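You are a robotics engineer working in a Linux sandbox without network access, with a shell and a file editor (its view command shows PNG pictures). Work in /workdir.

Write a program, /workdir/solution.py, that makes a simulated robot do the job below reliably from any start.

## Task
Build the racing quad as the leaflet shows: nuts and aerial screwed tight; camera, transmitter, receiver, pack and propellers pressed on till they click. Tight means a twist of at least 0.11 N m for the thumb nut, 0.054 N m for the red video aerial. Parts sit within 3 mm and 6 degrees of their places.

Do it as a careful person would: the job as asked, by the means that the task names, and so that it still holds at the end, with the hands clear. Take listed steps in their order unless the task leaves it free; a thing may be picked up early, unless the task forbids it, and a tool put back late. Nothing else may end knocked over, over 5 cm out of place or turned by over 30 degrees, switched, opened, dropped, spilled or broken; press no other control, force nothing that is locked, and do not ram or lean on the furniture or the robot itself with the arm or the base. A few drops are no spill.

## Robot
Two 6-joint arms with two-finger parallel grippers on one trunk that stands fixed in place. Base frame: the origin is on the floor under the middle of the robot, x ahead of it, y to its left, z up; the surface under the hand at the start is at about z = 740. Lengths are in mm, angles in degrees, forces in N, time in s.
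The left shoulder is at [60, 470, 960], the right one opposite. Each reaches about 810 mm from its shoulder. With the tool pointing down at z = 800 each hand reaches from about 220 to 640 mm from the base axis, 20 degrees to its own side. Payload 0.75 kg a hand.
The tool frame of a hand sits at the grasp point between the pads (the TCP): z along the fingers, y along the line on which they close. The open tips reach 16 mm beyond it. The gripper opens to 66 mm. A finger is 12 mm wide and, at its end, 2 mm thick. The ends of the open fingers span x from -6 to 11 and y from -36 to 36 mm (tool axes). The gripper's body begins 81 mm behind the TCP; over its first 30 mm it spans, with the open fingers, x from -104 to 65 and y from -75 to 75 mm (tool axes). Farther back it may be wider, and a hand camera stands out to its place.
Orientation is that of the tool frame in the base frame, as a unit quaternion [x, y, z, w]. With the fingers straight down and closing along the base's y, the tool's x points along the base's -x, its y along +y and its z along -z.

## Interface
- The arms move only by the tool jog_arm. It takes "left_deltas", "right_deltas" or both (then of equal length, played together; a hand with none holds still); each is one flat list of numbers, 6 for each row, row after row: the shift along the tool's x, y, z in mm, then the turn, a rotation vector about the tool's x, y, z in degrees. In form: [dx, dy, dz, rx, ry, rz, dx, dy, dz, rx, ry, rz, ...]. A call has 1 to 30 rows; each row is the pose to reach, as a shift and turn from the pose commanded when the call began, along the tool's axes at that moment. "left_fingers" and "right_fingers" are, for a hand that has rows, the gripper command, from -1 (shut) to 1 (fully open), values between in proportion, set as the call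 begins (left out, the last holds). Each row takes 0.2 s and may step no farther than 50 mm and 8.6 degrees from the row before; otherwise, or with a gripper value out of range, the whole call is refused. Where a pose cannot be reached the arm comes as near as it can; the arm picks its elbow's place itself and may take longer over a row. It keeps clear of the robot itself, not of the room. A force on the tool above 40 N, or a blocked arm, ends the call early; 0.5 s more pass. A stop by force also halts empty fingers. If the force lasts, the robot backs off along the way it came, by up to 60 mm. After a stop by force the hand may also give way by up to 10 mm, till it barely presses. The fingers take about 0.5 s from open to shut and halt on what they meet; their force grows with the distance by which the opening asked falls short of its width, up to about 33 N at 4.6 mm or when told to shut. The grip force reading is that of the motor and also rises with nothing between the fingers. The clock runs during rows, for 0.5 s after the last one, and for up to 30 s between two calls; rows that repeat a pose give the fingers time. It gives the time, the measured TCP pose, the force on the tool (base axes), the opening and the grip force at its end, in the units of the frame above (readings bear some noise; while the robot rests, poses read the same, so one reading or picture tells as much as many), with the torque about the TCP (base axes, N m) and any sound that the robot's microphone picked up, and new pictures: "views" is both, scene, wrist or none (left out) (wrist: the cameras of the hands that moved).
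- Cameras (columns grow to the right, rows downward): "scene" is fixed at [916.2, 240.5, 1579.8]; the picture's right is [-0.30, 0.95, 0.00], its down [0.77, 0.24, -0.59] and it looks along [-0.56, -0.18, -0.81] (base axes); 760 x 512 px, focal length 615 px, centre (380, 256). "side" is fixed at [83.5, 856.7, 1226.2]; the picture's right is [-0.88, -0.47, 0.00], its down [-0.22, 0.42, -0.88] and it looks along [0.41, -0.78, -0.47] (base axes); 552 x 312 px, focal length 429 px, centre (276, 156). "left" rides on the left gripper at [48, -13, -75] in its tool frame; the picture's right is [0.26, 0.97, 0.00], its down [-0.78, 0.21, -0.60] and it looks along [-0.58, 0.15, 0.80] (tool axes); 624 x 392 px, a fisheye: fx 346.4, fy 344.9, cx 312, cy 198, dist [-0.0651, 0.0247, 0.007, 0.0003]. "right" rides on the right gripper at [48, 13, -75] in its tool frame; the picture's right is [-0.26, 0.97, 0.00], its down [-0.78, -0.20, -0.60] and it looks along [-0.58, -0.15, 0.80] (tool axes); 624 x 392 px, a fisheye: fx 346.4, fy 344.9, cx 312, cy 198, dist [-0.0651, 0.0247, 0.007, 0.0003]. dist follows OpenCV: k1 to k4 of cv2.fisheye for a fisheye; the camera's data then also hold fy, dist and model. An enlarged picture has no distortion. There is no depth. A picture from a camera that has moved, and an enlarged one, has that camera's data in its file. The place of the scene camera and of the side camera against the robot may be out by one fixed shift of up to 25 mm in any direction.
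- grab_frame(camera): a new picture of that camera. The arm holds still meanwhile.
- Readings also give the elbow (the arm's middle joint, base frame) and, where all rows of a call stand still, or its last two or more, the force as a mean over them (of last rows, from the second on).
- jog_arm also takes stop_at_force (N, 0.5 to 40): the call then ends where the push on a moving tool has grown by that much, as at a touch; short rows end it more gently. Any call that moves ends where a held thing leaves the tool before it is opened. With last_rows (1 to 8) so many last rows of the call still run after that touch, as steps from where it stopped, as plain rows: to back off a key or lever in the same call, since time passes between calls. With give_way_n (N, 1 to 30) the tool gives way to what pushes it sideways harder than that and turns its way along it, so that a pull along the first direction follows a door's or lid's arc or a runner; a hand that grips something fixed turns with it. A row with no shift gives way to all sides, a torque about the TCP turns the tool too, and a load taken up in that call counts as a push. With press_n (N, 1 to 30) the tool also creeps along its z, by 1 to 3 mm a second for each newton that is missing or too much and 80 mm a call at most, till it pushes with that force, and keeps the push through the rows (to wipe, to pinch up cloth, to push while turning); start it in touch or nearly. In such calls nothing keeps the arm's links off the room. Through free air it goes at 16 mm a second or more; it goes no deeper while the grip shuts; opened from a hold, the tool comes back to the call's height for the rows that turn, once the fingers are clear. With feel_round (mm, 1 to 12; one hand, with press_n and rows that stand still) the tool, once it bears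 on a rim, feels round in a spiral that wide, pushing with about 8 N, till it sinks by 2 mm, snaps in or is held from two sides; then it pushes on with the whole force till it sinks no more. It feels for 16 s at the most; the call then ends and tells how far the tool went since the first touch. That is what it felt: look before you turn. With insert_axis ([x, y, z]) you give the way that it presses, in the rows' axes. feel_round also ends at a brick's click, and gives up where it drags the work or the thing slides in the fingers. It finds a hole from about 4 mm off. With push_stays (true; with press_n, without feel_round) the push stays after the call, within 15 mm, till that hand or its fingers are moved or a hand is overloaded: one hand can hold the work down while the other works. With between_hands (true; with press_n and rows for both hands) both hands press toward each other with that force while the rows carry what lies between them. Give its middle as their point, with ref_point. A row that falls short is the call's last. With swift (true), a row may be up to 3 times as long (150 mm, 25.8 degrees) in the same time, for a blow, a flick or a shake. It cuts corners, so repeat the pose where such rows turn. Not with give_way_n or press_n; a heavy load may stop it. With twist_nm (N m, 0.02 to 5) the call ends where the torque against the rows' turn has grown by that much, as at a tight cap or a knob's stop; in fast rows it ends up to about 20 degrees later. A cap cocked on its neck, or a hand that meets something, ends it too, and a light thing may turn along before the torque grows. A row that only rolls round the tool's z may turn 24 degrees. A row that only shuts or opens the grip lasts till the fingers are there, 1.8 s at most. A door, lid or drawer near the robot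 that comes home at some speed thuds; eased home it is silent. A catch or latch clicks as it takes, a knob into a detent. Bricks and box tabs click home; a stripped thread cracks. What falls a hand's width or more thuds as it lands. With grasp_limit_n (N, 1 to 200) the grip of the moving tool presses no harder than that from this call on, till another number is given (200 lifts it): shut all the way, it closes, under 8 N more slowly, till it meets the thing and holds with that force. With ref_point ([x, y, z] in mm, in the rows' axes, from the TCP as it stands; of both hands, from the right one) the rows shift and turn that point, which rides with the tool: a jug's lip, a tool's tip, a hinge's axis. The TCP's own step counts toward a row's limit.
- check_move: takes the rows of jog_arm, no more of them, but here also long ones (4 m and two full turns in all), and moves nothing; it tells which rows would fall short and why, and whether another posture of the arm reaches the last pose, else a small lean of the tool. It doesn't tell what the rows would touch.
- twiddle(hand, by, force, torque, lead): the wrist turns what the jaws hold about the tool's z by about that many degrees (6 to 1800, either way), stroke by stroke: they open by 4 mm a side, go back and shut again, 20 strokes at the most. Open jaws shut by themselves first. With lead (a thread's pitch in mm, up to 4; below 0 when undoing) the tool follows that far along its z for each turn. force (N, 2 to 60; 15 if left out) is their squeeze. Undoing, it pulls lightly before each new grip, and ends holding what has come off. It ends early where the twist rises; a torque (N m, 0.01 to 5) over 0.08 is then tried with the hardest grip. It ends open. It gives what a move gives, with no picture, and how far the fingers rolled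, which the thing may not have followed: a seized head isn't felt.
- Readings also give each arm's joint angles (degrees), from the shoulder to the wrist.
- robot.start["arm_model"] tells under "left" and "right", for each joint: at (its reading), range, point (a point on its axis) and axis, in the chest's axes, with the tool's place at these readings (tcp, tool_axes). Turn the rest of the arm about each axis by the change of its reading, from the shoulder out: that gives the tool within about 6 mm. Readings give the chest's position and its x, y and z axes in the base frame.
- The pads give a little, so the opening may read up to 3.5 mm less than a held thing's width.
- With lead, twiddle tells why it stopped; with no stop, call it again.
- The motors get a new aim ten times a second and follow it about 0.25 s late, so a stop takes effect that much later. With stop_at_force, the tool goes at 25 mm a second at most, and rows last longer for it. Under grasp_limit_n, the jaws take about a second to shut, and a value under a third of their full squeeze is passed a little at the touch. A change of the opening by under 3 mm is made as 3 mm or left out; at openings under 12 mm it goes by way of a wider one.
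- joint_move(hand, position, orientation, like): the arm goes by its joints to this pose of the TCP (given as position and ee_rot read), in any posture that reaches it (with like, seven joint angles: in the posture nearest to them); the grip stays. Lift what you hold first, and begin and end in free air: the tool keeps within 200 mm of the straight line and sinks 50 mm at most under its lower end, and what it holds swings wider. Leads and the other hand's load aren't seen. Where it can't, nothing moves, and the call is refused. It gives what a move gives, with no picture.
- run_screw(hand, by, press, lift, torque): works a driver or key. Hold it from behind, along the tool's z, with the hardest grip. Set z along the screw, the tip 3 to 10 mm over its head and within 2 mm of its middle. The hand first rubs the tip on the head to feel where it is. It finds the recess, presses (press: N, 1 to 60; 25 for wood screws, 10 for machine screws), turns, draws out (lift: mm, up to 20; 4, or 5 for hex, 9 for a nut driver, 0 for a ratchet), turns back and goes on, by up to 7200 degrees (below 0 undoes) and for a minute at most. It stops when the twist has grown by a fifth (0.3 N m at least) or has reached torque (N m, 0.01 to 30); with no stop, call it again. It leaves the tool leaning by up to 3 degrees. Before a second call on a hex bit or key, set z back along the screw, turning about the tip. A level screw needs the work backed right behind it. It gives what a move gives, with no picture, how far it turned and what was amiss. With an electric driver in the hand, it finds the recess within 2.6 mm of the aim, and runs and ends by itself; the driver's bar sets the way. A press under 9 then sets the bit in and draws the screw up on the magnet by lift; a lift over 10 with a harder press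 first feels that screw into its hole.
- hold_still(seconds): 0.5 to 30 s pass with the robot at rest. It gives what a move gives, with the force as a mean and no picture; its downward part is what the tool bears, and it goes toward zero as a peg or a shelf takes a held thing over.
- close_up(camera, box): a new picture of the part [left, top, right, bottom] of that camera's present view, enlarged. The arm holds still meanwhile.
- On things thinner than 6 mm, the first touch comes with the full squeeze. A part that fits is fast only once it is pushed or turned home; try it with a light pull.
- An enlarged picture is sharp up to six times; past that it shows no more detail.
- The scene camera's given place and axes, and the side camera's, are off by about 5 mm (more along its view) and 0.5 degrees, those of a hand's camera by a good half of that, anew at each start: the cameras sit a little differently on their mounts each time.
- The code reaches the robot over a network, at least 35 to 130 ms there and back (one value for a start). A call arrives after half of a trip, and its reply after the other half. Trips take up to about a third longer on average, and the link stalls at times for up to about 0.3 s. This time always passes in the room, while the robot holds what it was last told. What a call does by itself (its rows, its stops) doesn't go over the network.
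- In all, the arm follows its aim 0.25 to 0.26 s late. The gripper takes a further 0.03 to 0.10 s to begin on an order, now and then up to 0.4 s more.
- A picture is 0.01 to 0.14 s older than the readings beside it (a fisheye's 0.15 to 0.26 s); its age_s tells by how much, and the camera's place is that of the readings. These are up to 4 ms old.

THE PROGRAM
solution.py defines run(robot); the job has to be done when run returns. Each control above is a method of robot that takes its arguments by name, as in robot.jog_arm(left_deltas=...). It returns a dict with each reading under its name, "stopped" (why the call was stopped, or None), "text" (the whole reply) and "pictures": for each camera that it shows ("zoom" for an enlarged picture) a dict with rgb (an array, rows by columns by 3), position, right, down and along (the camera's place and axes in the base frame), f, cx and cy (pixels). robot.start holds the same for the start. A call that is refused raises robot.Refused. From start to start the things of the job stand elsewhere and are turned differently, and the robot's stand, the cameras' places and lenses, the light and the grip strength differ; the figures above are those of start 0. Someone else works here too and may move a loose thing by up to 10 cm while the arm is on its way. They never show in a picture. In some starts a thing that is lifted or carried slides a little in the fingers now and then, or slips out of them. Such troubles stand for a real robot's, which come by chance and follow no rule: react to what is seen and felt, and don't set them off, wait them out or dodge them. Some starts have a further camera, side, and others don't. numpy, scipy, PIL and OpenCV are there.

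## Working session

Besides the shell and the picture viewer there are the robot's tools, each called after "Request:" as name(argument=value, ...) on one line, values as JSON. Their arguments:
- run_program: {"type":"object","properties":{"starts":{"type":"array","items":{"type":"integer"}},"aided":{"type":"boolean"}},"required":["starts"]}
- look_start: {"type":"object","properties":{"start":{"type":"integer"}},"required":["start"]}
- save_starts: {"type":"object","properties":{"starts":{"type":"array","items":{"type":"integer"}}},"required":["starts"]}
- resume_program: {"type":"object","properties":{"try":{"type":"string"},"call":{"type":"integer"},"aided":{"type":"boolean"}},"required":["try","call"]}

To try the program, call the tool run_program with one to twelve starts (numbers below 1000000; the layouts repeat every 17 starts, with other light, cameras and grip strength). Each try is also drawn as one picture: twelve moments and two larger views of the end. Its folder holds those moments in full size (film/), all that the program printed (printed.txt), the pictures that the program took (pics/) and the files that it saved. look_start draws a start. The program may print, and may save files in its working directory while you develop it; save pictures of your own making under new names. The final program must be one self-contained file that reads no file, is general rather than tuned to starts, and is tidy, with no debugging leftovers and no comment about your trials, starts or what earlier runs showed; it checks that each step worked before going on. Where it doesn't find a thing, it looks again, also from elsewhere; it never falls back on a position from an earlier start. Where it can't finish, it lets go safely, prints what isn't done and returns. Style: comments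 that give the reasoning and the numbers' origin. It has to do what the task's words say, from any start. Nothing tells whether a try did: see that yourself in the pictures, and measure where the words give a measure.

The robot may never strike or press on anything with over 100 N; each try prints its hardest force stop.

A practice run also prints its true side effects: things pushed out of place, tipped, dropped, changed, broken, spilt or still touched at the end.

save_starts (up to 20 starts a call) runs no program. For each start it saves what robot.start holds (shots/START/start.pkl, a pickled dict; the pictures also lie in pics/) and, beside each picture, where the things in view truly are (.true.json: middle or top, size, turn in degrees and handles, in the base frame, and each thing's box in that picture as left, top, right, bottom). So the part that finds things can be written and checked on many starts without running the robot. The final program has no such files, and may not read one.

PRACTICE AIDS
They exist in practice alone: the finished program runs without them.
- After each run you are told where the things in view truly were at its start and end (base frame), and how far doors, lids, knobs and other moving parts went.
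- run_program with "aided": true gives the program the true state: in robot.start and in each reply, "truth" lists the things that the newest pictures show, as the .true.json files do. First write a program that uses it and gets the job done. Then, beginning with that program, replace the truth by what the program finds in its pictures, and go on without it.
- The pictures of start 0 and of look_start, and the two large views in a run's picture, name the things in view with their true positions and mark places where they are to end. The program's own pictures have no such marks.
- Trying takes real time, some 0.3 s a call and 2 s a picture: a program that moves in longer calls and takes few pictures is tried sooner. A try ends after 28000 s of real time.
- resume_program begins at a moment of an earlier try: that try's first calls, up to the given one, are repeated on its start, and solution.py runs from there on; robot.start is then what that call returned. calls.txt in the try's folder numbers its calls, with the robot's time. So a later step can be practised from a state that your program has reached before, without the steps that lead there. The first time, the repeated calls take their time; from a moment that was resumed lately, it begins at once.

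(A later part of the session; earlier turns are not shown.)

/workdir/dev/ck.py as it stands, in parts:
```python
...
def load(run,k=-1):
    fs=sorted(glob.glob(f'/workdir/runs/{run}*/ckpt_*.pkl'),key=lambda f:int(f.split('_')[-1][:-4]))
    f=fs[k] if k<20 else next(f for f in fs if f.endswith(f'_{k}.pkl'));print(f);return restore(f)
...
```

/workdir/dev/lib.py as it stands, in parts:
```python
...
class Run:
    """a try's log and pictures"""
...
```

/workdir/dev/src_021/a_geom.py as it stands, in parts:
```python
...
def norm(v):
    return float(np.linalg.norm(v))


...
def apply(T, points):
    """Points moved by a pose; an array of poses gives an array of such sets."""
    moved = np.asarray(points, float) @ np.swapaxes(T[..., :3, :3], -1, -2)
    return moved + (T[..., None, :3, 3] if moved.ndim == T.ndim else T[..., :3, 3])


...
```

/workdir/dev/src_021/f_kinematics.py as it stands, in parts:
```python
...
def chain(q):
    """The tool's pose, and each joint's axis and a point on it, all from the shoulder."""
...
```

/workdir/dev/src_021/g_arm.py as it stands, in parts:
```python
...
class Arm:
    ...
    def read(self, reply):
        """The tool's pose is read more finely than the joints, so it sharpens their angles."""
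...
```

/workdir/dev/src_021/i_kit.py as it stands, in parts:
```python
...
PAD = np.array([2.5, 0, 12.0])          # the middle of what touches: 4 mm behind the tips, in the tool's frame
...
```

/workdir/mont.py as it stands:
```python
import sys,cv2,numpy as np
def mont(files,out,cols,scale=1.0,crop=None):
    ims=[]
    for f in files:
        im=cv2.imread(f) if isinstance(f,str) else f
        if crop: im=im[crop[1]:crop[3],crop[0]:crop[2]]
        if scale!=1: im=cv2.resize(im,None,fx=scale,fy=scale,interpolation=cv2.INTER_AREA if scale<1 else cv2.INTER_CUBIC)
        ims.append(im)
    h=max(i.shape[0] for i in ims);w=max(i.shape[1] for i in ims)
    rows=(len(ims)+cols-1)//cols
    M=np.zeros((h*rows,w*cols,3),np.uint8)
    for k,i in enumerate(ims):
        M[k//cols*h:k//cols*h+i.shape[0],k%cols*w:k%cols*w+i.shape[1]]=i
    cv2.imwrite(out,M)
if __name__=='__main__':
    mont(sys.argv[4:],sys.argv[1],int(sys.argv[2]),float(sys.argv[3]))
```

View /workdir/pics/m.png

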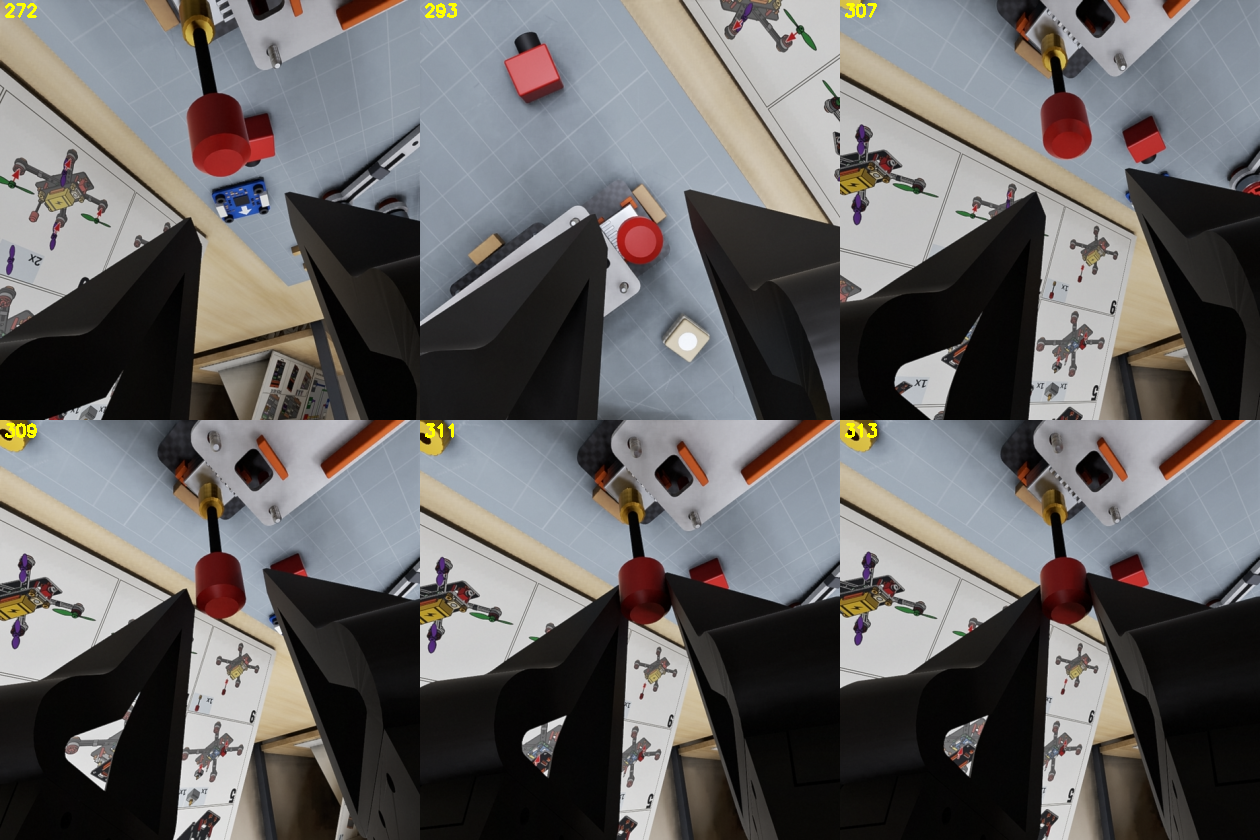

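```bash
cd /workdir && python3 - <<'E'
exec(open('/workdir/dev/lib.py').read())
def T(c,n): return next(((*map(int,x['centre']),round(x['yaw']),x['tilt']) for x in c['r'].get('truth',[]) if x['name'].startswith(n)),None)
for s,ns in ((12,(209,210,211,288,299,309,310,312,314,317,323,325)),(9,(303,304,305,313,314,416,428,438,440,442,444,448))):
    R=Run(f'022_start{s}');S={x['n']:x for x in R.sends}
    for c in R.calls:
        if c['n'] in ns: x=S.get(c['n']);print(s,c['n'],x and x['by'],T(c,'video'),T(c,'top'),x and x['force'].round(),c['r'].get('heard') or '')
print(sorted({x['name'] for x in c['r']['truth']}))
print([c['r']['text'][-200:] for c in R.calls if c['n'] in (304,305)])
E
ls runs/022_start12; head -c 1500 runs/022_start12/calls.txt | tail -5; cat shots/0/pics/*scene*.true.json | python3 -c "
import json,sys
d=json.load(sys.stdin);print(type(d),[ (t['name'],list(t)) for t in (d if isinstance(d,list) else d['things'])][-3:])"
```

```text
12 209 settle (552, -50, 772, -90, 1) (480, -50, 794, -90, 1) [ 1. -0.  1.] 
12 210 fingers (551, -51, 772, -90, 0) (480, -50, 794, -90, 0) [-2. -1.  1.] pop
12 211 swing (551, -50, 773, -92, 0) (479, -50, 793, -90, 0) [-3. -4.  0.] 
12 288 fingers (552, -53, 773, -94, 0) (480, -50, 793, -92, 0) [ 5.  3. -1.] 
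12 299 press (552, -54, 771, -93, 0) (480, -50, 793, -92, 0) [ 1.  1. 22.] 
12 309 None (552, -54, 771, -93, 0) (480, -50, 793, -92, 0) None 
12 310 fingers (551, -53, 772, -93, 1) (480, -50, 793, -92, 0) [-3. -3.  1.] 
12 312 follow (551, -53, 777, -93, 1) (480, -50, 793, -92, 0) [ 1. -0. -2.] 
12 314 follow (551, -53, 773, -92, 1) (480, -50, 793, -92, 0) [4. 2. 6.] 
12 317 press (551, -54, 771, -93, 0) (480, -50, 793, -92, 0) [ 3.  2. 15.] 
12 323 press (551, -54, 773, -93, 1) (480, -50, 793, -92, 0) [ 0. -1. -1.] 
12 325 follow (550, -51, 782, -92, 1) (480, -50, 793, -92, 0) [ 3.  2. -1.] 
9 303 fingers (601, -51, 772, -90, 0) (529, -51, 793, -90, 0) [ 1. -0.  3.] 
9 304 swing (601, -51, 772, -91, 1) (529, -50, 793, -91, 0) [-3. -3.  0.] pop
9 305 fingers (601, -51, 771, -90, 0) (529, -50, 793, -91, 0) [-2. -2. -0.] snap
9 313 fingers (601, -51, 771, -90, 0) (529, -50, 793, -91, 0) [-1. -1.  2.] 
9 314 swing (601, -51, 773, -91, 0) (529, -50, 793, -91, 0) [-1. -1.  1.] pop
9 416 fingers (602, -53, 773, -94, 0) (529, -50, 793, -93, 0) [ 3.  2. -2.] 
9 428 press (602, -53, 771, -94, 0) (529, -50, 793, -93, 0) [ 1.  0. 26.] 
9 438 settle (602, -53, 771, -94, 0) (529, -50, 793, -93, 0) [-1.  1.  0.] 
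9 440 fingers (601, -53, 772, -93, 1) (529, -50, 793, -93, 0) [-1. -1.  2.] 
9 442 follow (601, -53, 774, -93, 2) (529, -50, 793, -93, 0) [ 3.  2. -3.] 
9 444 follow (602, -53, 773, -93, 1) (529, -50, 793, -93, 0) [-0. -1.  4.] 
9 448 press (601, -53, 771, -93, 0) (529, -50, 793, -93, 0) [ 0. -2. 21.] 
['flight controller', 'motor arm', 'nose camera', 'red video aerial', 'satellite receiver', 'speed controller', 'thumb nut', 'top plate', 'video transmitter', 'yellow race pack']
[": [262.1, -259.0, 1049.0]\nright joints allow a turn about the tool's z of: [110.0, -240.0]\nchest position: [0.0, -0.2, 960.1]\nchest axes: [[1.0, 0.0, 0.0], [0.0, 1.0, 0.0], [0.0, 0.0, 1.0]]\nheard: pop", " [262.1, -259.0, 1049.0]\nright joints allow a turn about the tool's z of: [110.0, -240.0]\nchest position: [0.0, -0.2, 960.1]\nchest axes: [[1.0, 0.0, 0.0], [0.0, 1.0, 0.0], [0.0, 0.0, 1.0]]\nheard: snap"]
calls.txt
ckpt_100.pkl
ckpt_153.pkl
ckpt_304.pkl
ckpt_46.pkl
ckpt_541.pkl
film
film.png
log.pkl
pics
printed.txt
solution.py
77 199.8 s close_up
78 206.6 s jog_arm
79 213.0 s jog_arm
80 213.1 s close_up
81 216.1<class 'dict'> [('satellite receiver', ['name', 'centre', 'size', 'yaw', 'tilt', 'foot_top_z', 'box']), ('yellow race pack', ['name', 'centre', 'size', 'yaw', 'tilt', 'foot_top_z', 'box']), ('red video aerial', ['name', 'centre', 'size', 'yaw', 'tilt', 'foot_top_z', 'box'])]
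```

```bash
cd /workdir && cat > dev/tn.py <<'E'
"""screwing log with truth: RUN lo hi [phase c/r]"""
exec(open('/workdir/dev/lib.py').read())
R=Run(sys.argv[1]);lo,hi=int(sys.argv[2]),int(sys.argv[3]);ph=sys.argv[4] if len(sys.argv)>4 else 'cr'
C={c['n']:c['r'] for c in R.calls};S={s['n']:s for s in R.sends}
for n in R.notes:
    if not lo<=n['call']<=hi: continue
    if n['what']=='stroke': print(n['call'],'stroke',n['side'],round(n['lean']),n['degrees'])
    if n['what'] in('check','sight','engage'): print(n['call'],n['what'],round(n.get('q',0),2),n.get('misses',n.get('off')).round(1).ravel())
    if n['what']=='turn' and ('c' if n['step']==15 else 'r') in ph:
        t=C[n['call']].get('truth',[]);p=S[n['call']]['tool'][:3,3];top=next(x for x in t if x['name'].startswith('top'))
        nut=min((x for x in t if x['name'].startswith('thumb')),key=lambda x:norm(x['centre']-p))
        print(n['call'],f"L{n['left']:.0f} tw{n['twist']:.2f} w{n['width']:.1f} F",*n['force'].round().astype(int),'off',*n['off'].round(1),'S'*n['slipped'],'nut',int(nut['centre'][2]),round(nut['yaw']),nut['tilt'],'top',*map(int,top['centre']),round(top['yaw']),top['tilt'])
E
python3 dev/tn.py 022_start15 120 290
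```

```text
120 check 0.8 [0.4 0.7 0.3 0.5 0.6 0.3 0.4 0.6 0.4 0.5 0.8 0.2 0.4 0.8 0.3]
124 sight 0.84 [ 0.  -0.  -0.   0.1  0.2 -0.3]
150 engage 0 [-0.1  0.7  2.6]
152 stroke right 40 80Traceback (most recent call last):
  File "/workdir/dev/tn.py", line 12, in <module>
    print(n['call'],f"L{n['left']:.0f} tw{n['twist']:.2f} w{n['width']:.1f} F",*n['force'].round().astype(int),'off',*n['off'].round(1),'S'*n['slipped'],'nut',int(nut['centre'][2]),round(nut['yaw']),nut['tilt'],'top',*map(int,top['centre']),round(top['yaw']),top['tilt'])
                                                                                                                                        ~~~^~~~~~~~~~~~~
TypeError: can't multiply sequence by non-int of type 'numpy.bool'
```

```bash
cd /workdir && sed -i "s/'S'\*n\['slipped'\]/'S'*bool(n['slipped'])/" dev/tn.py && python3 dev/tn.py 022_start15 150 290 | awk 'NR<8||NR%3==0||/ S |stroke|check|L-|L[0-9]?[0-9] /'
```

```text
150 engage 0 [-0.1  0.7  2.6]
152 stroke right 40 80
162 L2060 tw0.04 w12.6 F -4 -5 -1 off -1.3 1.5 -3.0  nut 800 66 1 top 530 -49 794 -89 1
166 L1970 tw-0.05 w12.6 F -4 -4 0 off -0.4 -0.0 0.9  nut 799 -21 0 top 530 -50 793 -90 0
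170 L1880 tw-0.04 w12.6 F -2 -2 0 off 0.7 -1.0 0.5  nut 799 -111 0 top 530 -50 793 -91 0
174 L1790 tw-0.02 w12.6 F -2 -4 0 off 2.5 -1.9 1.1  nut 799 159 0 top 528 -50 793 -91 0
178 L1700 tw-0.02 w12.6 F -2 -3 0 off 3.1 -2.5 1.5  nut 799 69 0 top 528 -50 793 -91 0
186 L1520 tw0.05 w12.6 F -4 -6 1 off 2.6 -1.8 1.1  nut 798 -110 1 top 529 -49 794 -92 1
198 L1250 tw-0.05 w12.6 F -2 -4 0 off 2.7 -2.6 1.1  nut 798 -22 1 top 529 -49 793 -92 1
210 L980 tw-0.05 w12.6 F -3 -5 0 off 2.1 -1.9 1.4  nut 799 69 1 top 529 -50 794 -91 1
222 L710 tw0.04 w12.6 F -4 -6 0 off 2.4 -1.8 1.2  nut 797 159 1 top 529 -49 794 -92 1
234 L440 tw0.04 w12.6 F -4 -5 1 off 2.9 -1.0 1.6  nut 796 -110 1 top 529 -48 794 -92 1
246 L170 tw-0.01 w12.6 F -4 -5 1 off 2.6 -1.0 1.1  nut 796 -19 1 top 529 -49 793 -91 1
250 L80 tw0.05 w12.6 F -3 -5 1 off 2.5 -2.1 1.2  nut 796 -110 0 top 529 -50 793 -92 0
253 stroke right 40 80
258 L65 tw-0.07 w12.6 F 6 2 -2 off 0.5 -1.0 0.7  nut 797 -128 1 top 528 -50 794 -92 1
259 L50 tw-0.05 w12.6 F 6 3 -2 off 0.9 -1.6 0.5  nut 796 -143 0 top 528 -50 793 -92 0
260 L35 tw-0.05 w12.6 F -1 -1 1 off 1.3 -3.0 0.8  nut 797 -160 1 top 528 -50 794 -93 1
261 L20 tw-0.04 w12.2 F -3 -4 2 off 1.4 -2.7 0.4  nut 797 -176 1 top 528 -50 794 -92 1
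262 L5 tw0.02 w12.2 F -4 -3 0 off 1.2 -2.7 0.6  nut 797 167 1 top 528 -50 794 -92 1
263 L0 tw0.00 w12.2 F -4 -5 -1 off 1.8 -3.1 -0.3  nut 796 162 0 top 528 -50 793 -93 0
267 L-15 tw0.02 w12.6 F 4 2 0 off 0.9 0.3 1.4  nut 796 146 0 top 528 -49 793 -93 0
268 L-30 tw0.08 w12.6 F 6 3 -1 off 1.9 -0.6 0.9  nut 795 132 0 top 528 -49 793 -93 0
269 L-45 tw0.06 w12.9 F -2 -3 2 off 2.1 -2.1 1.0  nut 796 126 0 top 528 -50 793 -93 0
270 L-60 tw-0.10 w12.2 F -3 -3 1 off 2.6 -2.9 1.1  nut 796 126 0 top 528 -50 793 -93 0
271 L-75 tw0.14 w12.2 F -4 -6 1 off 2.5 -2.6 0.6  nut 795 120 0 top 528 -49 793 -93 0
272 L-80 tw0.19 w12.2 F -4 -5 1 off 2.7 -2.7 0.5  nut 795 117 0 top 528 -49 793 -93 0
276 L-95 tw0.03 w12.6 F 6 4 -2 off 1.3 -0.0 0.2  nut 796 117 1 top 529 -49 794 -93 1
277 L-110 tw0.02 w12.2 F 5 3 -2 off 2.1 -1.0 0.0  nut 796 116 1 top 529 -49 794 -93 1
278 L-125 tw0.04 w12.6 F 1 0 0 off 2.5 -1.9 0.1 S nut 796 111 0 top 529 -49 794 -93 0
282 L-140 tw0.22 w12.2 F -5 -5 0 off 1.0 -2.4 -0.3 S nut 795 110 0 top 528 -49 793 -93 0
286 L-155 tw0.11 w12.2 F -2 -3 2 off 3.5 -1.3 1.7  nut 796 109 0 top 528 -50 793 -93 0
287 L-170 tw-0.02 w12.9 F -2 -3 1 off 2.8 -2.5 1.7 S nut 795 109 0 top 528 -50 793 -93 0
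```

```bash
cd /workdir && python3 dev/tn.py 022_start15 291 652 | awk '{k=$(NF-1)" "int($(NF-3)/3)" "int($(NF-4)/3)} /stroke|check|sight|engage/||k!=last{print} {last=k}' | head -75
```

```text
294 sight 0.84 [-0.   0.  -0.1 -0.4 -0.1  0.1]
318 engage 0 [0.3 0.4 6.4]
320 stroke right 25 80
332 L2060 tw0.06 w12.6 F -6 -4 0 off -1.4 0.5 -3.4  nut 800 -164 0 top 528 -49 793 -93 0
416 L260 tw-0.10 w12.6 F 1 0 0 off 0.5 -1.5 -0.4  nut 797 -161 1 top 528 -51 794 -93 1
420 L170 tw0.02 w12.6 F 4 4 6 off 0.5 -0.8 -1.3  nut 796 109 0 top 528 -50 793 -93 0
427 stroke right 25 80
436 L65 tw-0.01 w12.9 F 4 2 1 off 1.0 0.2 2.0  nut 796 10 0 top 528 -50 793 -92 0
445 L-15 tw-0.05 w12.9 F 6 3 0 off 0.8 0.2 0.3  nut 796 -70 0 top 528 -50 793 -93 0
472 sight 0.85 [ 0.  -0.  -0.  -0.6  0.1  0.3]
501 engage 0 [1.  1.2 8.3]
508 engage 0 [0.2 1.3 8.1]
515 engage 0 [ 0.7 -0.5  5.5]
517 stroke right 0 125
526 L2015 tw-0.02 w12.6 F 4 3 6 off 0.7 -0.6 -2.2  nut 799 122 0 top 528 -50 793 -93 0
534 L1745 tw0.03 w12.6 F -2 -3 -1 off 0.9 -0.7 2.7  nut 803 -141 2 top 527 -50 795 -91 2
538 L1610 tw0.05 w12.6 F 2 0 0 off -0.4 0.2 1.9  nut 801 81 1 top 527 -49 795 -93 1
560 L1070 tw0.03 w12.2 F 4 4 2 off -3.0 1.6 -1.7  nut 801 -101 0 top 526 -54 796 -100 0
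566 L935 tw0.05 w12.6 F -3 -2 6 off -3.4 1.1 -2.1  nut 801 124 3 top 527 -52 795 -99 3
578 L665 tw0.02 w12.6 F 0 1 7 off -3.3 0.1 -2.7  nut 800 -146 1 top 527 -54 795 -99 1
582 L530 tw0.02 w12.6 F 1 1 0 off -2.5 1.9 2.2  nut 802 80 3 top 528 -52 796 -99 3
586 L395 tw0.04 w12.6 F 0 1 0 off -4.3 2.4 1.4  nut 801 -56 1 top 527 -52 796 -101 1
596 L260 tw0.01 w12.6 F -3 -2 0 off -3.1 0.4 -0.9  nut 800 171 2 top 527 -53 795 -98 2
600 L125 tw-0.00 w12.6 F -1 -1 1 off -2.9 1.2 2.0  nut 801 34 1 top 527 -52 797 -99 1
604 L80 tw0.04 w12.9 F -1 -1 0 off -0.5 -0.1 3.4  nut 801 -12 2 top 527 -54 796 -100 2
607 stroke right 0 90
613 L65 tw0.01 w12.2 F -1 -1 2 off 0.2 -0.2 1.9  nut 800 -26 2 top 528 -55 796 -99 2
615 L35 tw0.05 w12.2 F -4 -3 2 off -0.6 -1.1 2.1  nut 800 -56 1 top 527 -55 796 -99 1
618 L-10 tw0.00 w12.2 F -6 -4 1 off -2.5 1.1 0.5  nut 799 -102 0 top 527 -53 796 -100 1
622 L-25 tw0.00 w12.2 F -4 -4 0 off -0.3 -0.1 1.0  nut 800 -116 2 top 527 -57 796 -101 2
623 L-40 tw0.05 w12.2 F 0 0 3 off -0.6 -0.1 0.8  nut 800 -131 2 top 527 -57 796 -102 2
625 L-70 tw0.05 w12.2 F 0 0 2 off -2.1 0.4 0.3  nut 800 -160 1 top 527 -58 796 -104 1
626 L-85 tw0.04 w12.2 F -3 -3 0 off -1.0 -0.8 0.6  nut 800 -175 1 top 529 -72 796 -117 1
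627 L-100 tw0.02 w12.2 F -4 -4 0 off -1.9 -0.9 0.6  nut 800 170 1 top 525 -87 796 -133 1
637 L-115 tw0.01 w12.2 F 0 0 0 off 0.3 1.2 0.8  nut 799 155 1 top 520 -99 796 -147 1
638 L-130 tw0.11 w12.2 F 3 3 2 off 0.7 1.4 -0.4  nut 798 140 1 top 511 -110 796 -162 1
639 L-145 tw0.13 w12.2 F -1 1 0 off -0.4 2.5 0.8  nut 799 128 2 top 503 -114 796 -171 2
644 L-175 tw0.18 w12.9 F -3 -2 -1 off -2.0 3.0 -0.5 S nut 798 127 2 top 500 -114 795 -171 2
648 L-190 tw0.10 w12.9 F -4 -1 -1 off -2.6 4.8 -0.7 S nut 798 124 2 top 497 -113 795 -173 2
```

```bash
cd /workdir && cat > dev/tz.py <<'E'
exec(open('/workdir/dev/lib.py').read())
R=Run(sys.argv[1]);lo,hi=int(sys.argv[2]),int(sys.argv[3]);nm=sys.argv[4] if len(sys.argv)>4 else 'top'
C={c['n']:c['r'] for c in R.calls};p0=None
for s in R.sends:
    if lo<=s['n']<=hi:
        t=next(x for x in C[s['n']]['truth'] if x['name'].startswith(nm));p=chain(s['q'])[0];p=apply(p,PAD*Z);a=apply(chain(s['aim'])[0],PAD*Z)
        if p0 is None: p0=p
        print(s['n'],s['by'][:5],'p',*(p-p0).round(1),'aim',*(a-p0).round(1),'q-aim',*(s['q']-s['aim']).round(1),'F',*s['force'].round().astype(int),nm,*map(int,t['centre']),round(t['yaw']),t['tilt'],C[s['n']].get('heard') or '')
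E
python3 dev/tz.py 022_start15 522 548
```

```text
522 settl p 0.0 0.0 0.0 aim 1.8 2.1 8.7 q-aim 0.0 1.0 -0.3 -0.1 0.4 0.2 F -3 -4 1 top 528 -49 793 -93 0 
523 follo p 0.1 -1.9 32.8 aim 5.0 2.9 61.0 q-aim 0.1 2.4 0.8 -0.4 -0.3 -0.2 F 2 2 -2 top 528 -49 793 -93 0 
524 settl p 1.4 -0.3 0.8 aim 1.8 2.1 8.7 q-aim -0.2 0.9 -0.3 0.2 0.3 -0.0 F 0 0 0 top 528 -49 793 -93 0 
525 finge p 2.0 -1.5 0.5 aim 2.2 2.2 8.6 q-aim -0.2 0.9 -0.1 -0.2 0.3 0.0 F -1 -2 1 top 528 -49 793 -93 0 
526 swing p 1.4 -1.4 -0.6 aim 1.9 2.1 8.5 q-aim -0.2 0.5 0.7 -0.1 -0.6 -0.7 F 4 3 6 top 528 -50 793 -93 0 
527 finge p -0.2 -2.5 -3.9 aim 1.9 2.1 8.5 q-aim -0.2 0.6 1.3 -0.0 -0.8 -0.3 F 3 2 1 top 528 -50 793 -93 0 
528 swing p 1.1 -0.5 1.9 aim 4.4 3.4 18.5 q-aim -0.0 1.4 0.6 -0.1 -0.3 -0.1 F 2 3 -1 top 528 -50 793 -93 0 
529 finge p 0.1 -1.5 2.0 aim 4.4 3.4 18.5 q-aim -0.0 1.3 0.6 -0.1 0.1 -0.1 F 0 0 0 top 528 -49 793 -93 0 
530 swing p 2.0 -1.5 2.2 aim 4.4 3.4 18.3 q-aim -0.1 1.3 0.6 -0.1 -0.3 -0.6 F 0 0 1 top 528 -50 794 -93 1 
531 finge p 2.7 -0.7 5.4 aim 4.4 3.4 18.3 q-aim -0.1 1.3 -0.1 -0.2 0.3 -0.2 F -2 -2 0 top 528 -50 793 -93 0 
532 swing p 0.9 -1.1 2.8 aim 4.4 3.4 18.3 q-aim -0.0 1.3 0.5 -0.2 -0.0 0.4 F 4 3 0 top 528 -50 793 -93 0 
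533 finge p 0.2 -1.6 -0.1 aim 4.4 3.4 18.3 q-aim -0.0 1.2 1.2 -0.1 -0.6 -0.1 F 2 2 0 top 528 -50 793 -93 0 
534 swing p 1.7 -1.5 3.8 aim 4.4 3.4 18.0 q-aim -0.1 1.2 0.3 -0.1 0.2 -0.6 F -2 -3 -1 top 527 -50 795 -91 2 
535 finge p 1.6 -1.4 4.0 aim 4.4 3.4 18.0 q-aim -0.1 1.2 0.3 -0.1 0.2 -0.1 F 0 0 0 top 526 -50 794 -91 1 
536 swing p 1.3 -0.6 3.5 aim 4.4 3.4 18.0 q-aim -0.0 1.2 0.5 -0.1 -0.1 0.0 F 2 2 -1 top 526 -50 794 -91 1 
537 finge p 0.8 -1.6 3.0 aim 4.4 3.4 18.0 q-aim -0.1 1.1 0.8 -0.1 -0.1 -0.0 F 0 0 2 top 526 -49 794 -92 1 
538 swing p 0.4 -0.7 2.7 aim 4.4 3.4 17.8 q-aim 0.0 1.1 0.8 -0.1 -0.2 -0.5 F 2 0 0 top 527 -49 795 -93 1 
539 finge p 1.0 -0.2 5.1 aim 4.4 3.4 17.8 q-aim -0.0 1.1 0.2 -0.1 0.3 -0.2 F -1 -2 0 top 527 -49 794 -93 1 
540 swing p 0.4 -0.6 3.4 aim 4.4 3.4 17.8 q-aim -0.0 1.1 0.6 0.0 -0.0 -0.1 F -3 -2 1 top 527 -49 794 -93 1 
541 finge p 1.3 -0.7 5.0 aim 4.4 3.4 17.8 q-aim -0.1 1.1 0.3 -0.0 0.2 -0.0 F -2 -2 0 top 527 -49 795 -93 1 
542 swing p -0.6 -1.6 2.6 aim 4.4 3.4 17.5 q-aim -0.0 1.2 0.6 -0.0 0.3 -0.2 F -3 -2 0 top 527 -49 794 -93 1 
543 finge p -0.3 -1.4 2.8 aim 4.4 3.4 17.5 q-aim -0.0 1.1 0.6 -0.1 0.2 -0.2 F -1 -1 -1 top 527 -49 794 -93 1 
544 swing p 0.8 -0.3 2.8 aim 4.4 3.4 17.5 q-aim -0.0 1.1 0.6 -0.0 -0.2 0.1 F 2 2 0 top 527 -49 794 -93 1 
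545 finge p 0.7 -0.6 2.9 aim 4.4 3.4 17.5 q-aim -0.0 1.1 0.6 -0.1 -0.1 0.1 F -1 -1 0 top 527 -49 794 -93 1 
546 swing p -0.7 -1.5 1.2 aim 4.4 3.4 17.2 q-aim 0.0 1.1 1.0 -0.0 -0.1 -0.7 F 2 3 4 top 527 -49 794 -93 1 
547 finge p -0.1 -1.4 1.7 aim 4.4 3.4 17.2 q-aim -0.0 1.0 1.1 -0.0 -0.3 -0.5 F 2 2 0 top 527 -49 794 -93 1 
548 swing p 1.5 -0.1 6.1 aim 4.4 3.4 17.2 q-aim -0.0 1.0 0.2 -0.1 0.3 0.1 F -1 -1 1 top 527 -49 794 -93 1 
```

```bash
cd /workdir && ls . src dev exp | head -150 && wc -l src/*.py
```

```text
[ctx7] exp/e20.py = partial batches by layout (starts 0..16 only); dev/t_fix.py offline stroke/push test; dev/memlog.sh -> /tmp/mem.log
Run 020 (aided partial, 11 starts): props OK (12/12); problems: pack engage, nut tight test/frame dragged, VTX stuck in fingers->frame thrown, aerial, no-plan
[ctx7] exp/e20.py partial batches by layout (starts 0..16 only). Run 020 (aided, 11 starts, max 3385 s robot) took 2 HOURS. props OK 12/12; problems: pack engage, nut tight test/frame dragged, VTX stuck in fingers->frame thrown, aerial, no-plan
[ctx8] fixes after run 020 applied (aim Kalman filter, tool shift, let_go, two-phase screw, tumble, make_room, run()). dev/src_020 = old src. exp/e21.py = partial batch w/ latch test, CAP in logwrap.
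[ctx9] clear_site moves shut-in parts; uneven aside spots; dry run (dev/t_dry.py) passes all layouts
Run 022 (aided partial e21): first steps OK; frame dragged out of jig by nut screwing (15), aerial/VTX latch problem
.:
build.py
dev
exp
mont.py
pics
runs
shots
solution.py
src
start0
truth.py

dev:
base0.py
base1.py
both.sh
c_models_guess.py
cal0.pkl
cal0.py
cal1.py
ck.py
dims.py
ed.py
fake.py
found
grid0.py
hand0.py
hand1.py
id.py
idlib.py
kin0.py
lib.py
lint.py
logwrap.py
memlog.sh
ortho.py
prep.py
ruler.py
show.py
slips.py
src_020
src_021
surveys.pkl
t_E.py
t_E2.py
t_E3.py
t_E4.py
t_bare.py
t_cal.py
t_cal2.py
t_dry.py
t_dry2.py
t_eng.py
t_find.py
t_fix.py
t_lag.py
t_miss.py
t_off.py
t_plan.py
t_small.py
t_smoke.py
t_turn.py
t_why.py
t_why2.py
t_why3.py
tn.py
tr.py
tt.py
tz.py
views0.pkl
views0.py
views3.pkl
views3.py

exp:
e13.py
e13b.py
e16.py
e17.py
e20.py
e21.py

src:
a_geom.py
b_shape.py
c_models.py
d_vision.py
e_grid.py
f_kinematics.py
g_arm.py
h_find.py
i_kit.py
j_bench.py
k_plan.py
l_look.py
m_handle.py
mm_fix.py
n_build.py
   126 src/a_geom.py
   195 src/b_shape.py
   139 src/c_models.py
   280 src/d_vision.py
   115 src/e_grid.py
   146 src/f_kinematics.py
   287 src/g_arm.py
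   326 src/h_find.py
    72 src/i_kit.py
   190 src/j_bench.py
   163 src/k_plan.py
   299 src/l_look.py
   279 src/m_handle.py
   188 src/mm_fix.py
   214 src/n_build.py
  3019 total
```

```bash
cd /workdir && cat src/mm_fix.py
```

```text
# ============================================================================
# Screwing, and pushing home with the fingertips.
# ============================================================================
# Where the pads take hold (height and width), the degrees from the thread's start to its seat, the degrees from
# flat to flat, the twist that counts as a load, and the squeeze while it runs and at the end.
# The nut is tightened till the hardest grip rides over its corners, and the aerial till 15 N slip on its head,
# which takes twice the twist asked for.
Thread = collections.namedtuple("Thread", "height width degrees facet load running tightening")
THREADS = {NUT: Thread(8.6, 13.8, 2150, 45, 0.2, 15, 200), AERIAL: Thread(63, 18, 1440, 5, 0.07, 13, 15)}
LEAD = 0.7 / 360                        # mm a degree, on both threads
TIPS = np.array([(x, y, 16.0) for x in FINGER_CUTS[0][1:3] for y in (-1, 1)])
# A point on each part's top to push on; pushing on the aerial seats the transmitter under it.
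CROWNS = {CAMERA: (-4, 0, 24), TRANSMITTER: (-6.5, 0, 16.5), AERIAL: (0, 0, 74.1), RECEIVER: (0, 0, 13),
          PACK: (0, 0, 26), PURPLE: (0, 0, 8.9), GREEN: (0, 0, 8.9)}


class Fixer(Hands):
    """Makes parts fast that stand on their seats."""

    due = 0                             # how many clips should hold by now

    def stroke(self, thing, centre, longest):
        """The arm, the first pose and the degrees of the best clockwise stroke round an upright axis.

        The far threads are out of reach with the fingers straight down.  There the hand leans,
        and the whole arm carries it round the axis.
        """
        thread, leans, turns = THREADS[thing.kind], np.arange(-45, 46, 5), np.arange(0, -360, -5)
        R = spin(2, turns) @ spin(1, leans)[:, None] @ DOWN
        # For long strokes an upright hand has the part on its last joint's very axis, so that no other joint moves.
        # That is near the pads' edge, and a tight part would roll out there.
        on_axis = ((leans == 0) & (longest > 180))[:, None, None, None]
        relief, choices = self.bench.relief(thing), []
        for arm in self.arms:
            tools = np.where(on_axis, pose(R, centre - R @ (PAD * Z)) @ arm.calibration.flange,
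                             pose(R, centre - R @ PAD)).reshape(-1, 4, 4)
            cost = awkwardness(arm, tools)
            free = cost < 9
            free[free] = np.isfinite(relief.crowding(tools[free], np.full(free.sum(), thread.width), 2))
            grid = free.reshape(R.shape[:2])
            degrees = 5 * np.cumprod([np.roll(grid, -k, 1) for k in range(longest // 5 + 1)], 0).sum(0) - 5
            # Shutting pads turn a nut on to its next flat, so a stroke may end a little short of one.
            gain = (degrees + 0.25 * thread.facet) // thread.facet * thread.facet
            worth = (gain * (1 + on_axis[..., 0, 0]) - 1.5 * np.abs(leans)[:, None]).ravel() \
                - 2 * np.where(free, cost, np.inf)
            best = worth.argmax()
            choices.append((worth[best] - 15 * (arm in self.parked), arm, tools[best],
                            min(degrees.ravel()[best], gain.ravel()[best])))
        return max(choices, key=lambda choice: choice[0])[1:]

    def screw(self, thing, seat, careful):
        """Turn a part on its thread, stroke by stroke, counting the degrees that are left.

        It runs freely till 90 degrees or so are left.  Then it goes on carefully, in steps of 15 degrees, and
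        lets go as soon as the pads slip, for they would drag the quad.  True once three grips have slipped at once.
        """
        thread = THREADS[thing.kind]
        centre = apply(seat.host.T, seat.at[:3, 3]) + thread.height * Z
        arm, tool, stroke = self.stroke(thing, centre, 90 if careful else 315)
        pad, opening = apply(inv(tool), centre), thread.width + 9
        note(what='stroke', side=arm.side, lean=angle(tool[:3, 2], -Z), degrees=stroke)

        def poses(first, last):
            """The tool every 6 degrees at most, sinking with the thread."""
            turns = np.linspace(first, last, int(abs(last - first) / 6.01) + 2)
            heights = LEAD * np.maximum(seat.left - np.maximum(turns - first, 0), 0)
            R = spin(2, -turns)
            return pose(R, centre + heights[:, None] * Z - R @ centre) @ tool

        if stroke < 30 or not self.travel(arm, arm.above(poses(0, 0)[0], pad), opening):
            return False
        self.snap(arm, centre, 60, seat.host)
        turned, slips, mend, arm.held_width = 0, 0, np.zeros(6), thread.width
        while slips < 3 and seat.left > (-400 if careful else 105):
            start = poses(turned, turned)[0]
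            miss = apply(arm.tool, pad) - apply(start, pad)
            if (norm(miss[:2]) > 2.2 or abs(miss[2]) > 2.2) and not arm.settle(start, pad, 0.7, 3):
                break
            arm.fingers(0, grasp_limit_n=thread.tightening if careful else thread.running)
            first, narrowest, slipped = turned, arm.width, False
            while turned < stroke and arm.holding and not slipped and not arm.reply["stopped"]:
                step = min(15 if careful else (seat.left - 60) // thread.facet * thread.facet, stroke - turned)
                arm.swing(arm.joints(poses(turned, turned + step), tool), pad, 0 if careful else 4)
                turned, narrowest = turned + step, min(narrowest, arm.width)
                seat.left -= step if careful else round(step / thread.facet) * thread.facet
                # Riding over a nut's corner forces the fingers apart, by up to 1 mm.
                slipped = arm.width > narrowest + 0.35 or arm.twist > -tool[2, 2] * thread.load
                note(what='turn', left=seat.left, step=step, twist=arm.twist / -tool[2, 2], width=arm.width, force=arm.force, miss=miss,
                     off=apply(arm.tool, pad) - centre - LEAD * max(seat.left, 0) * Z, slipped=slipped, slips=slips)
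                if not careful:
                    break
            slips = (slips * (turned - first <= 45) + 1) * (careful and slipped and seat.left < 0)
            gripped = arm.holding and not arm.reply["stopped"]
            arm.let_go(opening)
            if not gripped:
                break
            if slips < 3 and seat.left > (-400 if careful else 105):
                # After a slip the next grip begins where the flats lie against the pads.
                again = (turned - 15) % thread.facet if careful and slipped and stroke > 70 else 0
                back = arm.joints(poses(turned, again), tool)
                arm.swing(back, pad, 0, mend)
                mend += 0.5 * np.clip(back[-1] - arm.q, -0.6, 0.6) * (np.abs(back[-1] - back[0]) > 0.5)
                turned = again
        arm.let_go(opening, grasp_limit_n=200)
        arm.rise(35)
        thing.T = shift(0, 0, LEAD * max(seat.left, 0)) @ seat.nearest(thing.T)
        return slips >= 3 if careful else seat.left <= 105

    def fasten(self, thing, seat):
        """Screw a part down tight.  False if it is not on its thread."""
        for _ in range(4):
            seat.done = (seat.left <= 105 or self.screw(thing, seat, False)) and self.screw(thing, seat, True)
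            if seat.done:
                break
            self.sight(seat)
            if not self.check(thing, seat):
                return False
            if seat.left <= -400:
                # The count has run out.  A part that has not sunk has missed its thread; else the count was off.
                height = seat.misses(thing.T, seat.nearest(thing.T))[0, 2]
                if height > seat.rests - 0.5:
                    seat.left = None
                    return False
                seat.left = max(height - 1.3, 0) / LEAD
        return True

    def push(self, thing, attempt):
        """Press on a part's top with the shut fingers; each attempt holds the hand a little otherwise.

        True if the push was made.
        """
        point = apply(thing.T, CROWNS[thing.kind])
        if thing.kind is AERIAL:
            point += 1.5 * unit((thing.seat.host.centre - point) * (1, 1, 0))
        turn, lean, roll = (a.ravel() for a in np.meshgrid(
            np.arange(0, 360, 20), (0, 12, 22, 32, 42), np.arange(0, 360, 30)))
        R = spin(2, turn) @ spin(1, lean) @ spin(2, roll) @ DOWN
        shares = np.exp(-(R[:, 2] @ TIPS.T) / 0.5)
        touch = shares @ TIPS / shares.sum(1, keepdims=True)
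        tools = pose(R, point - (R @ touch[..., None])[..., 0])
        costs = np.array([awkwardness(arm, tools) + 0.5 * (arm in self.parked) for arm in self.arms])
        near = np.nonzero(costs.min(0) < costs.min() + 5)[0]
        costs = costs[:, near] + self.bench.relief().crowding(shift(0, 0, 2.5) @ tools[near], np.zeros(len(near)), 0) \
            + 0.3 * attempt * np.random.default_rng(attempt).random(len(near))
        if not np.isfinite(costs).any():
            return False
        a, k = np.unravel_index(costs.argmin(), costs.shape)
        arm, hover, touch = self.arms[a], shift(0, 0, 4) @ tools[near[k]], touch[near[k]]
        if not self.travel(arm, arm.above(hover, touch), 22):
            return False
        self.snap(arm, point, 70, thing)
        arm.fingers(0)
        there = arm.settle(hover, touch, 0.8, 4)
        if there:
            arm.creep((point - apply(arm.tool, touch) - Z) * Z)
            self.press(arm, touch)
            there = abs(apply(arm.tool, touch) - point)[2] < 6
        arm.rise(30)
        return there

    @property
    def clicks(self):
        return sum(arm.clicks for arm in self.arms)

    @property
    def pops(self):
        return sum(arm.pops for arm in self.arms)

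    def latch(self, seat, popped):
        """Push parts home till as many clips hold as are due: this seat's part, then after a pop those around it.

        The aerial is a long lever on the transmitter, whose clip mostly lets go while the aerial is screwed on.
        """
        clipped = [thing for thing in self.bench.things if thing.seat and thing.kind in CROWNS]
        clipped = [thing for thing in clipped if thing.seat is not seat
                   and not any(other.seat.host is thing for other in clipped)]
        clipped.sort(key=lambda thing: norm(thing.centre - seat.part.centre))
        own = [seat.part] * (3 if seat.way == "click" or seat.kind is AERIAL else 0)
        for attempt, thing in enumerate(own + clipped * popped):
            if self.clicks >= self.due:
                break
            pushed = self.push(thing, attempt)
            note(what='push', clicks=self.clicks, due=self.due)
            if pushed and thing.kind is AERIAL:
                self.due = self.clicks
        return self.clicks >= self.due
```

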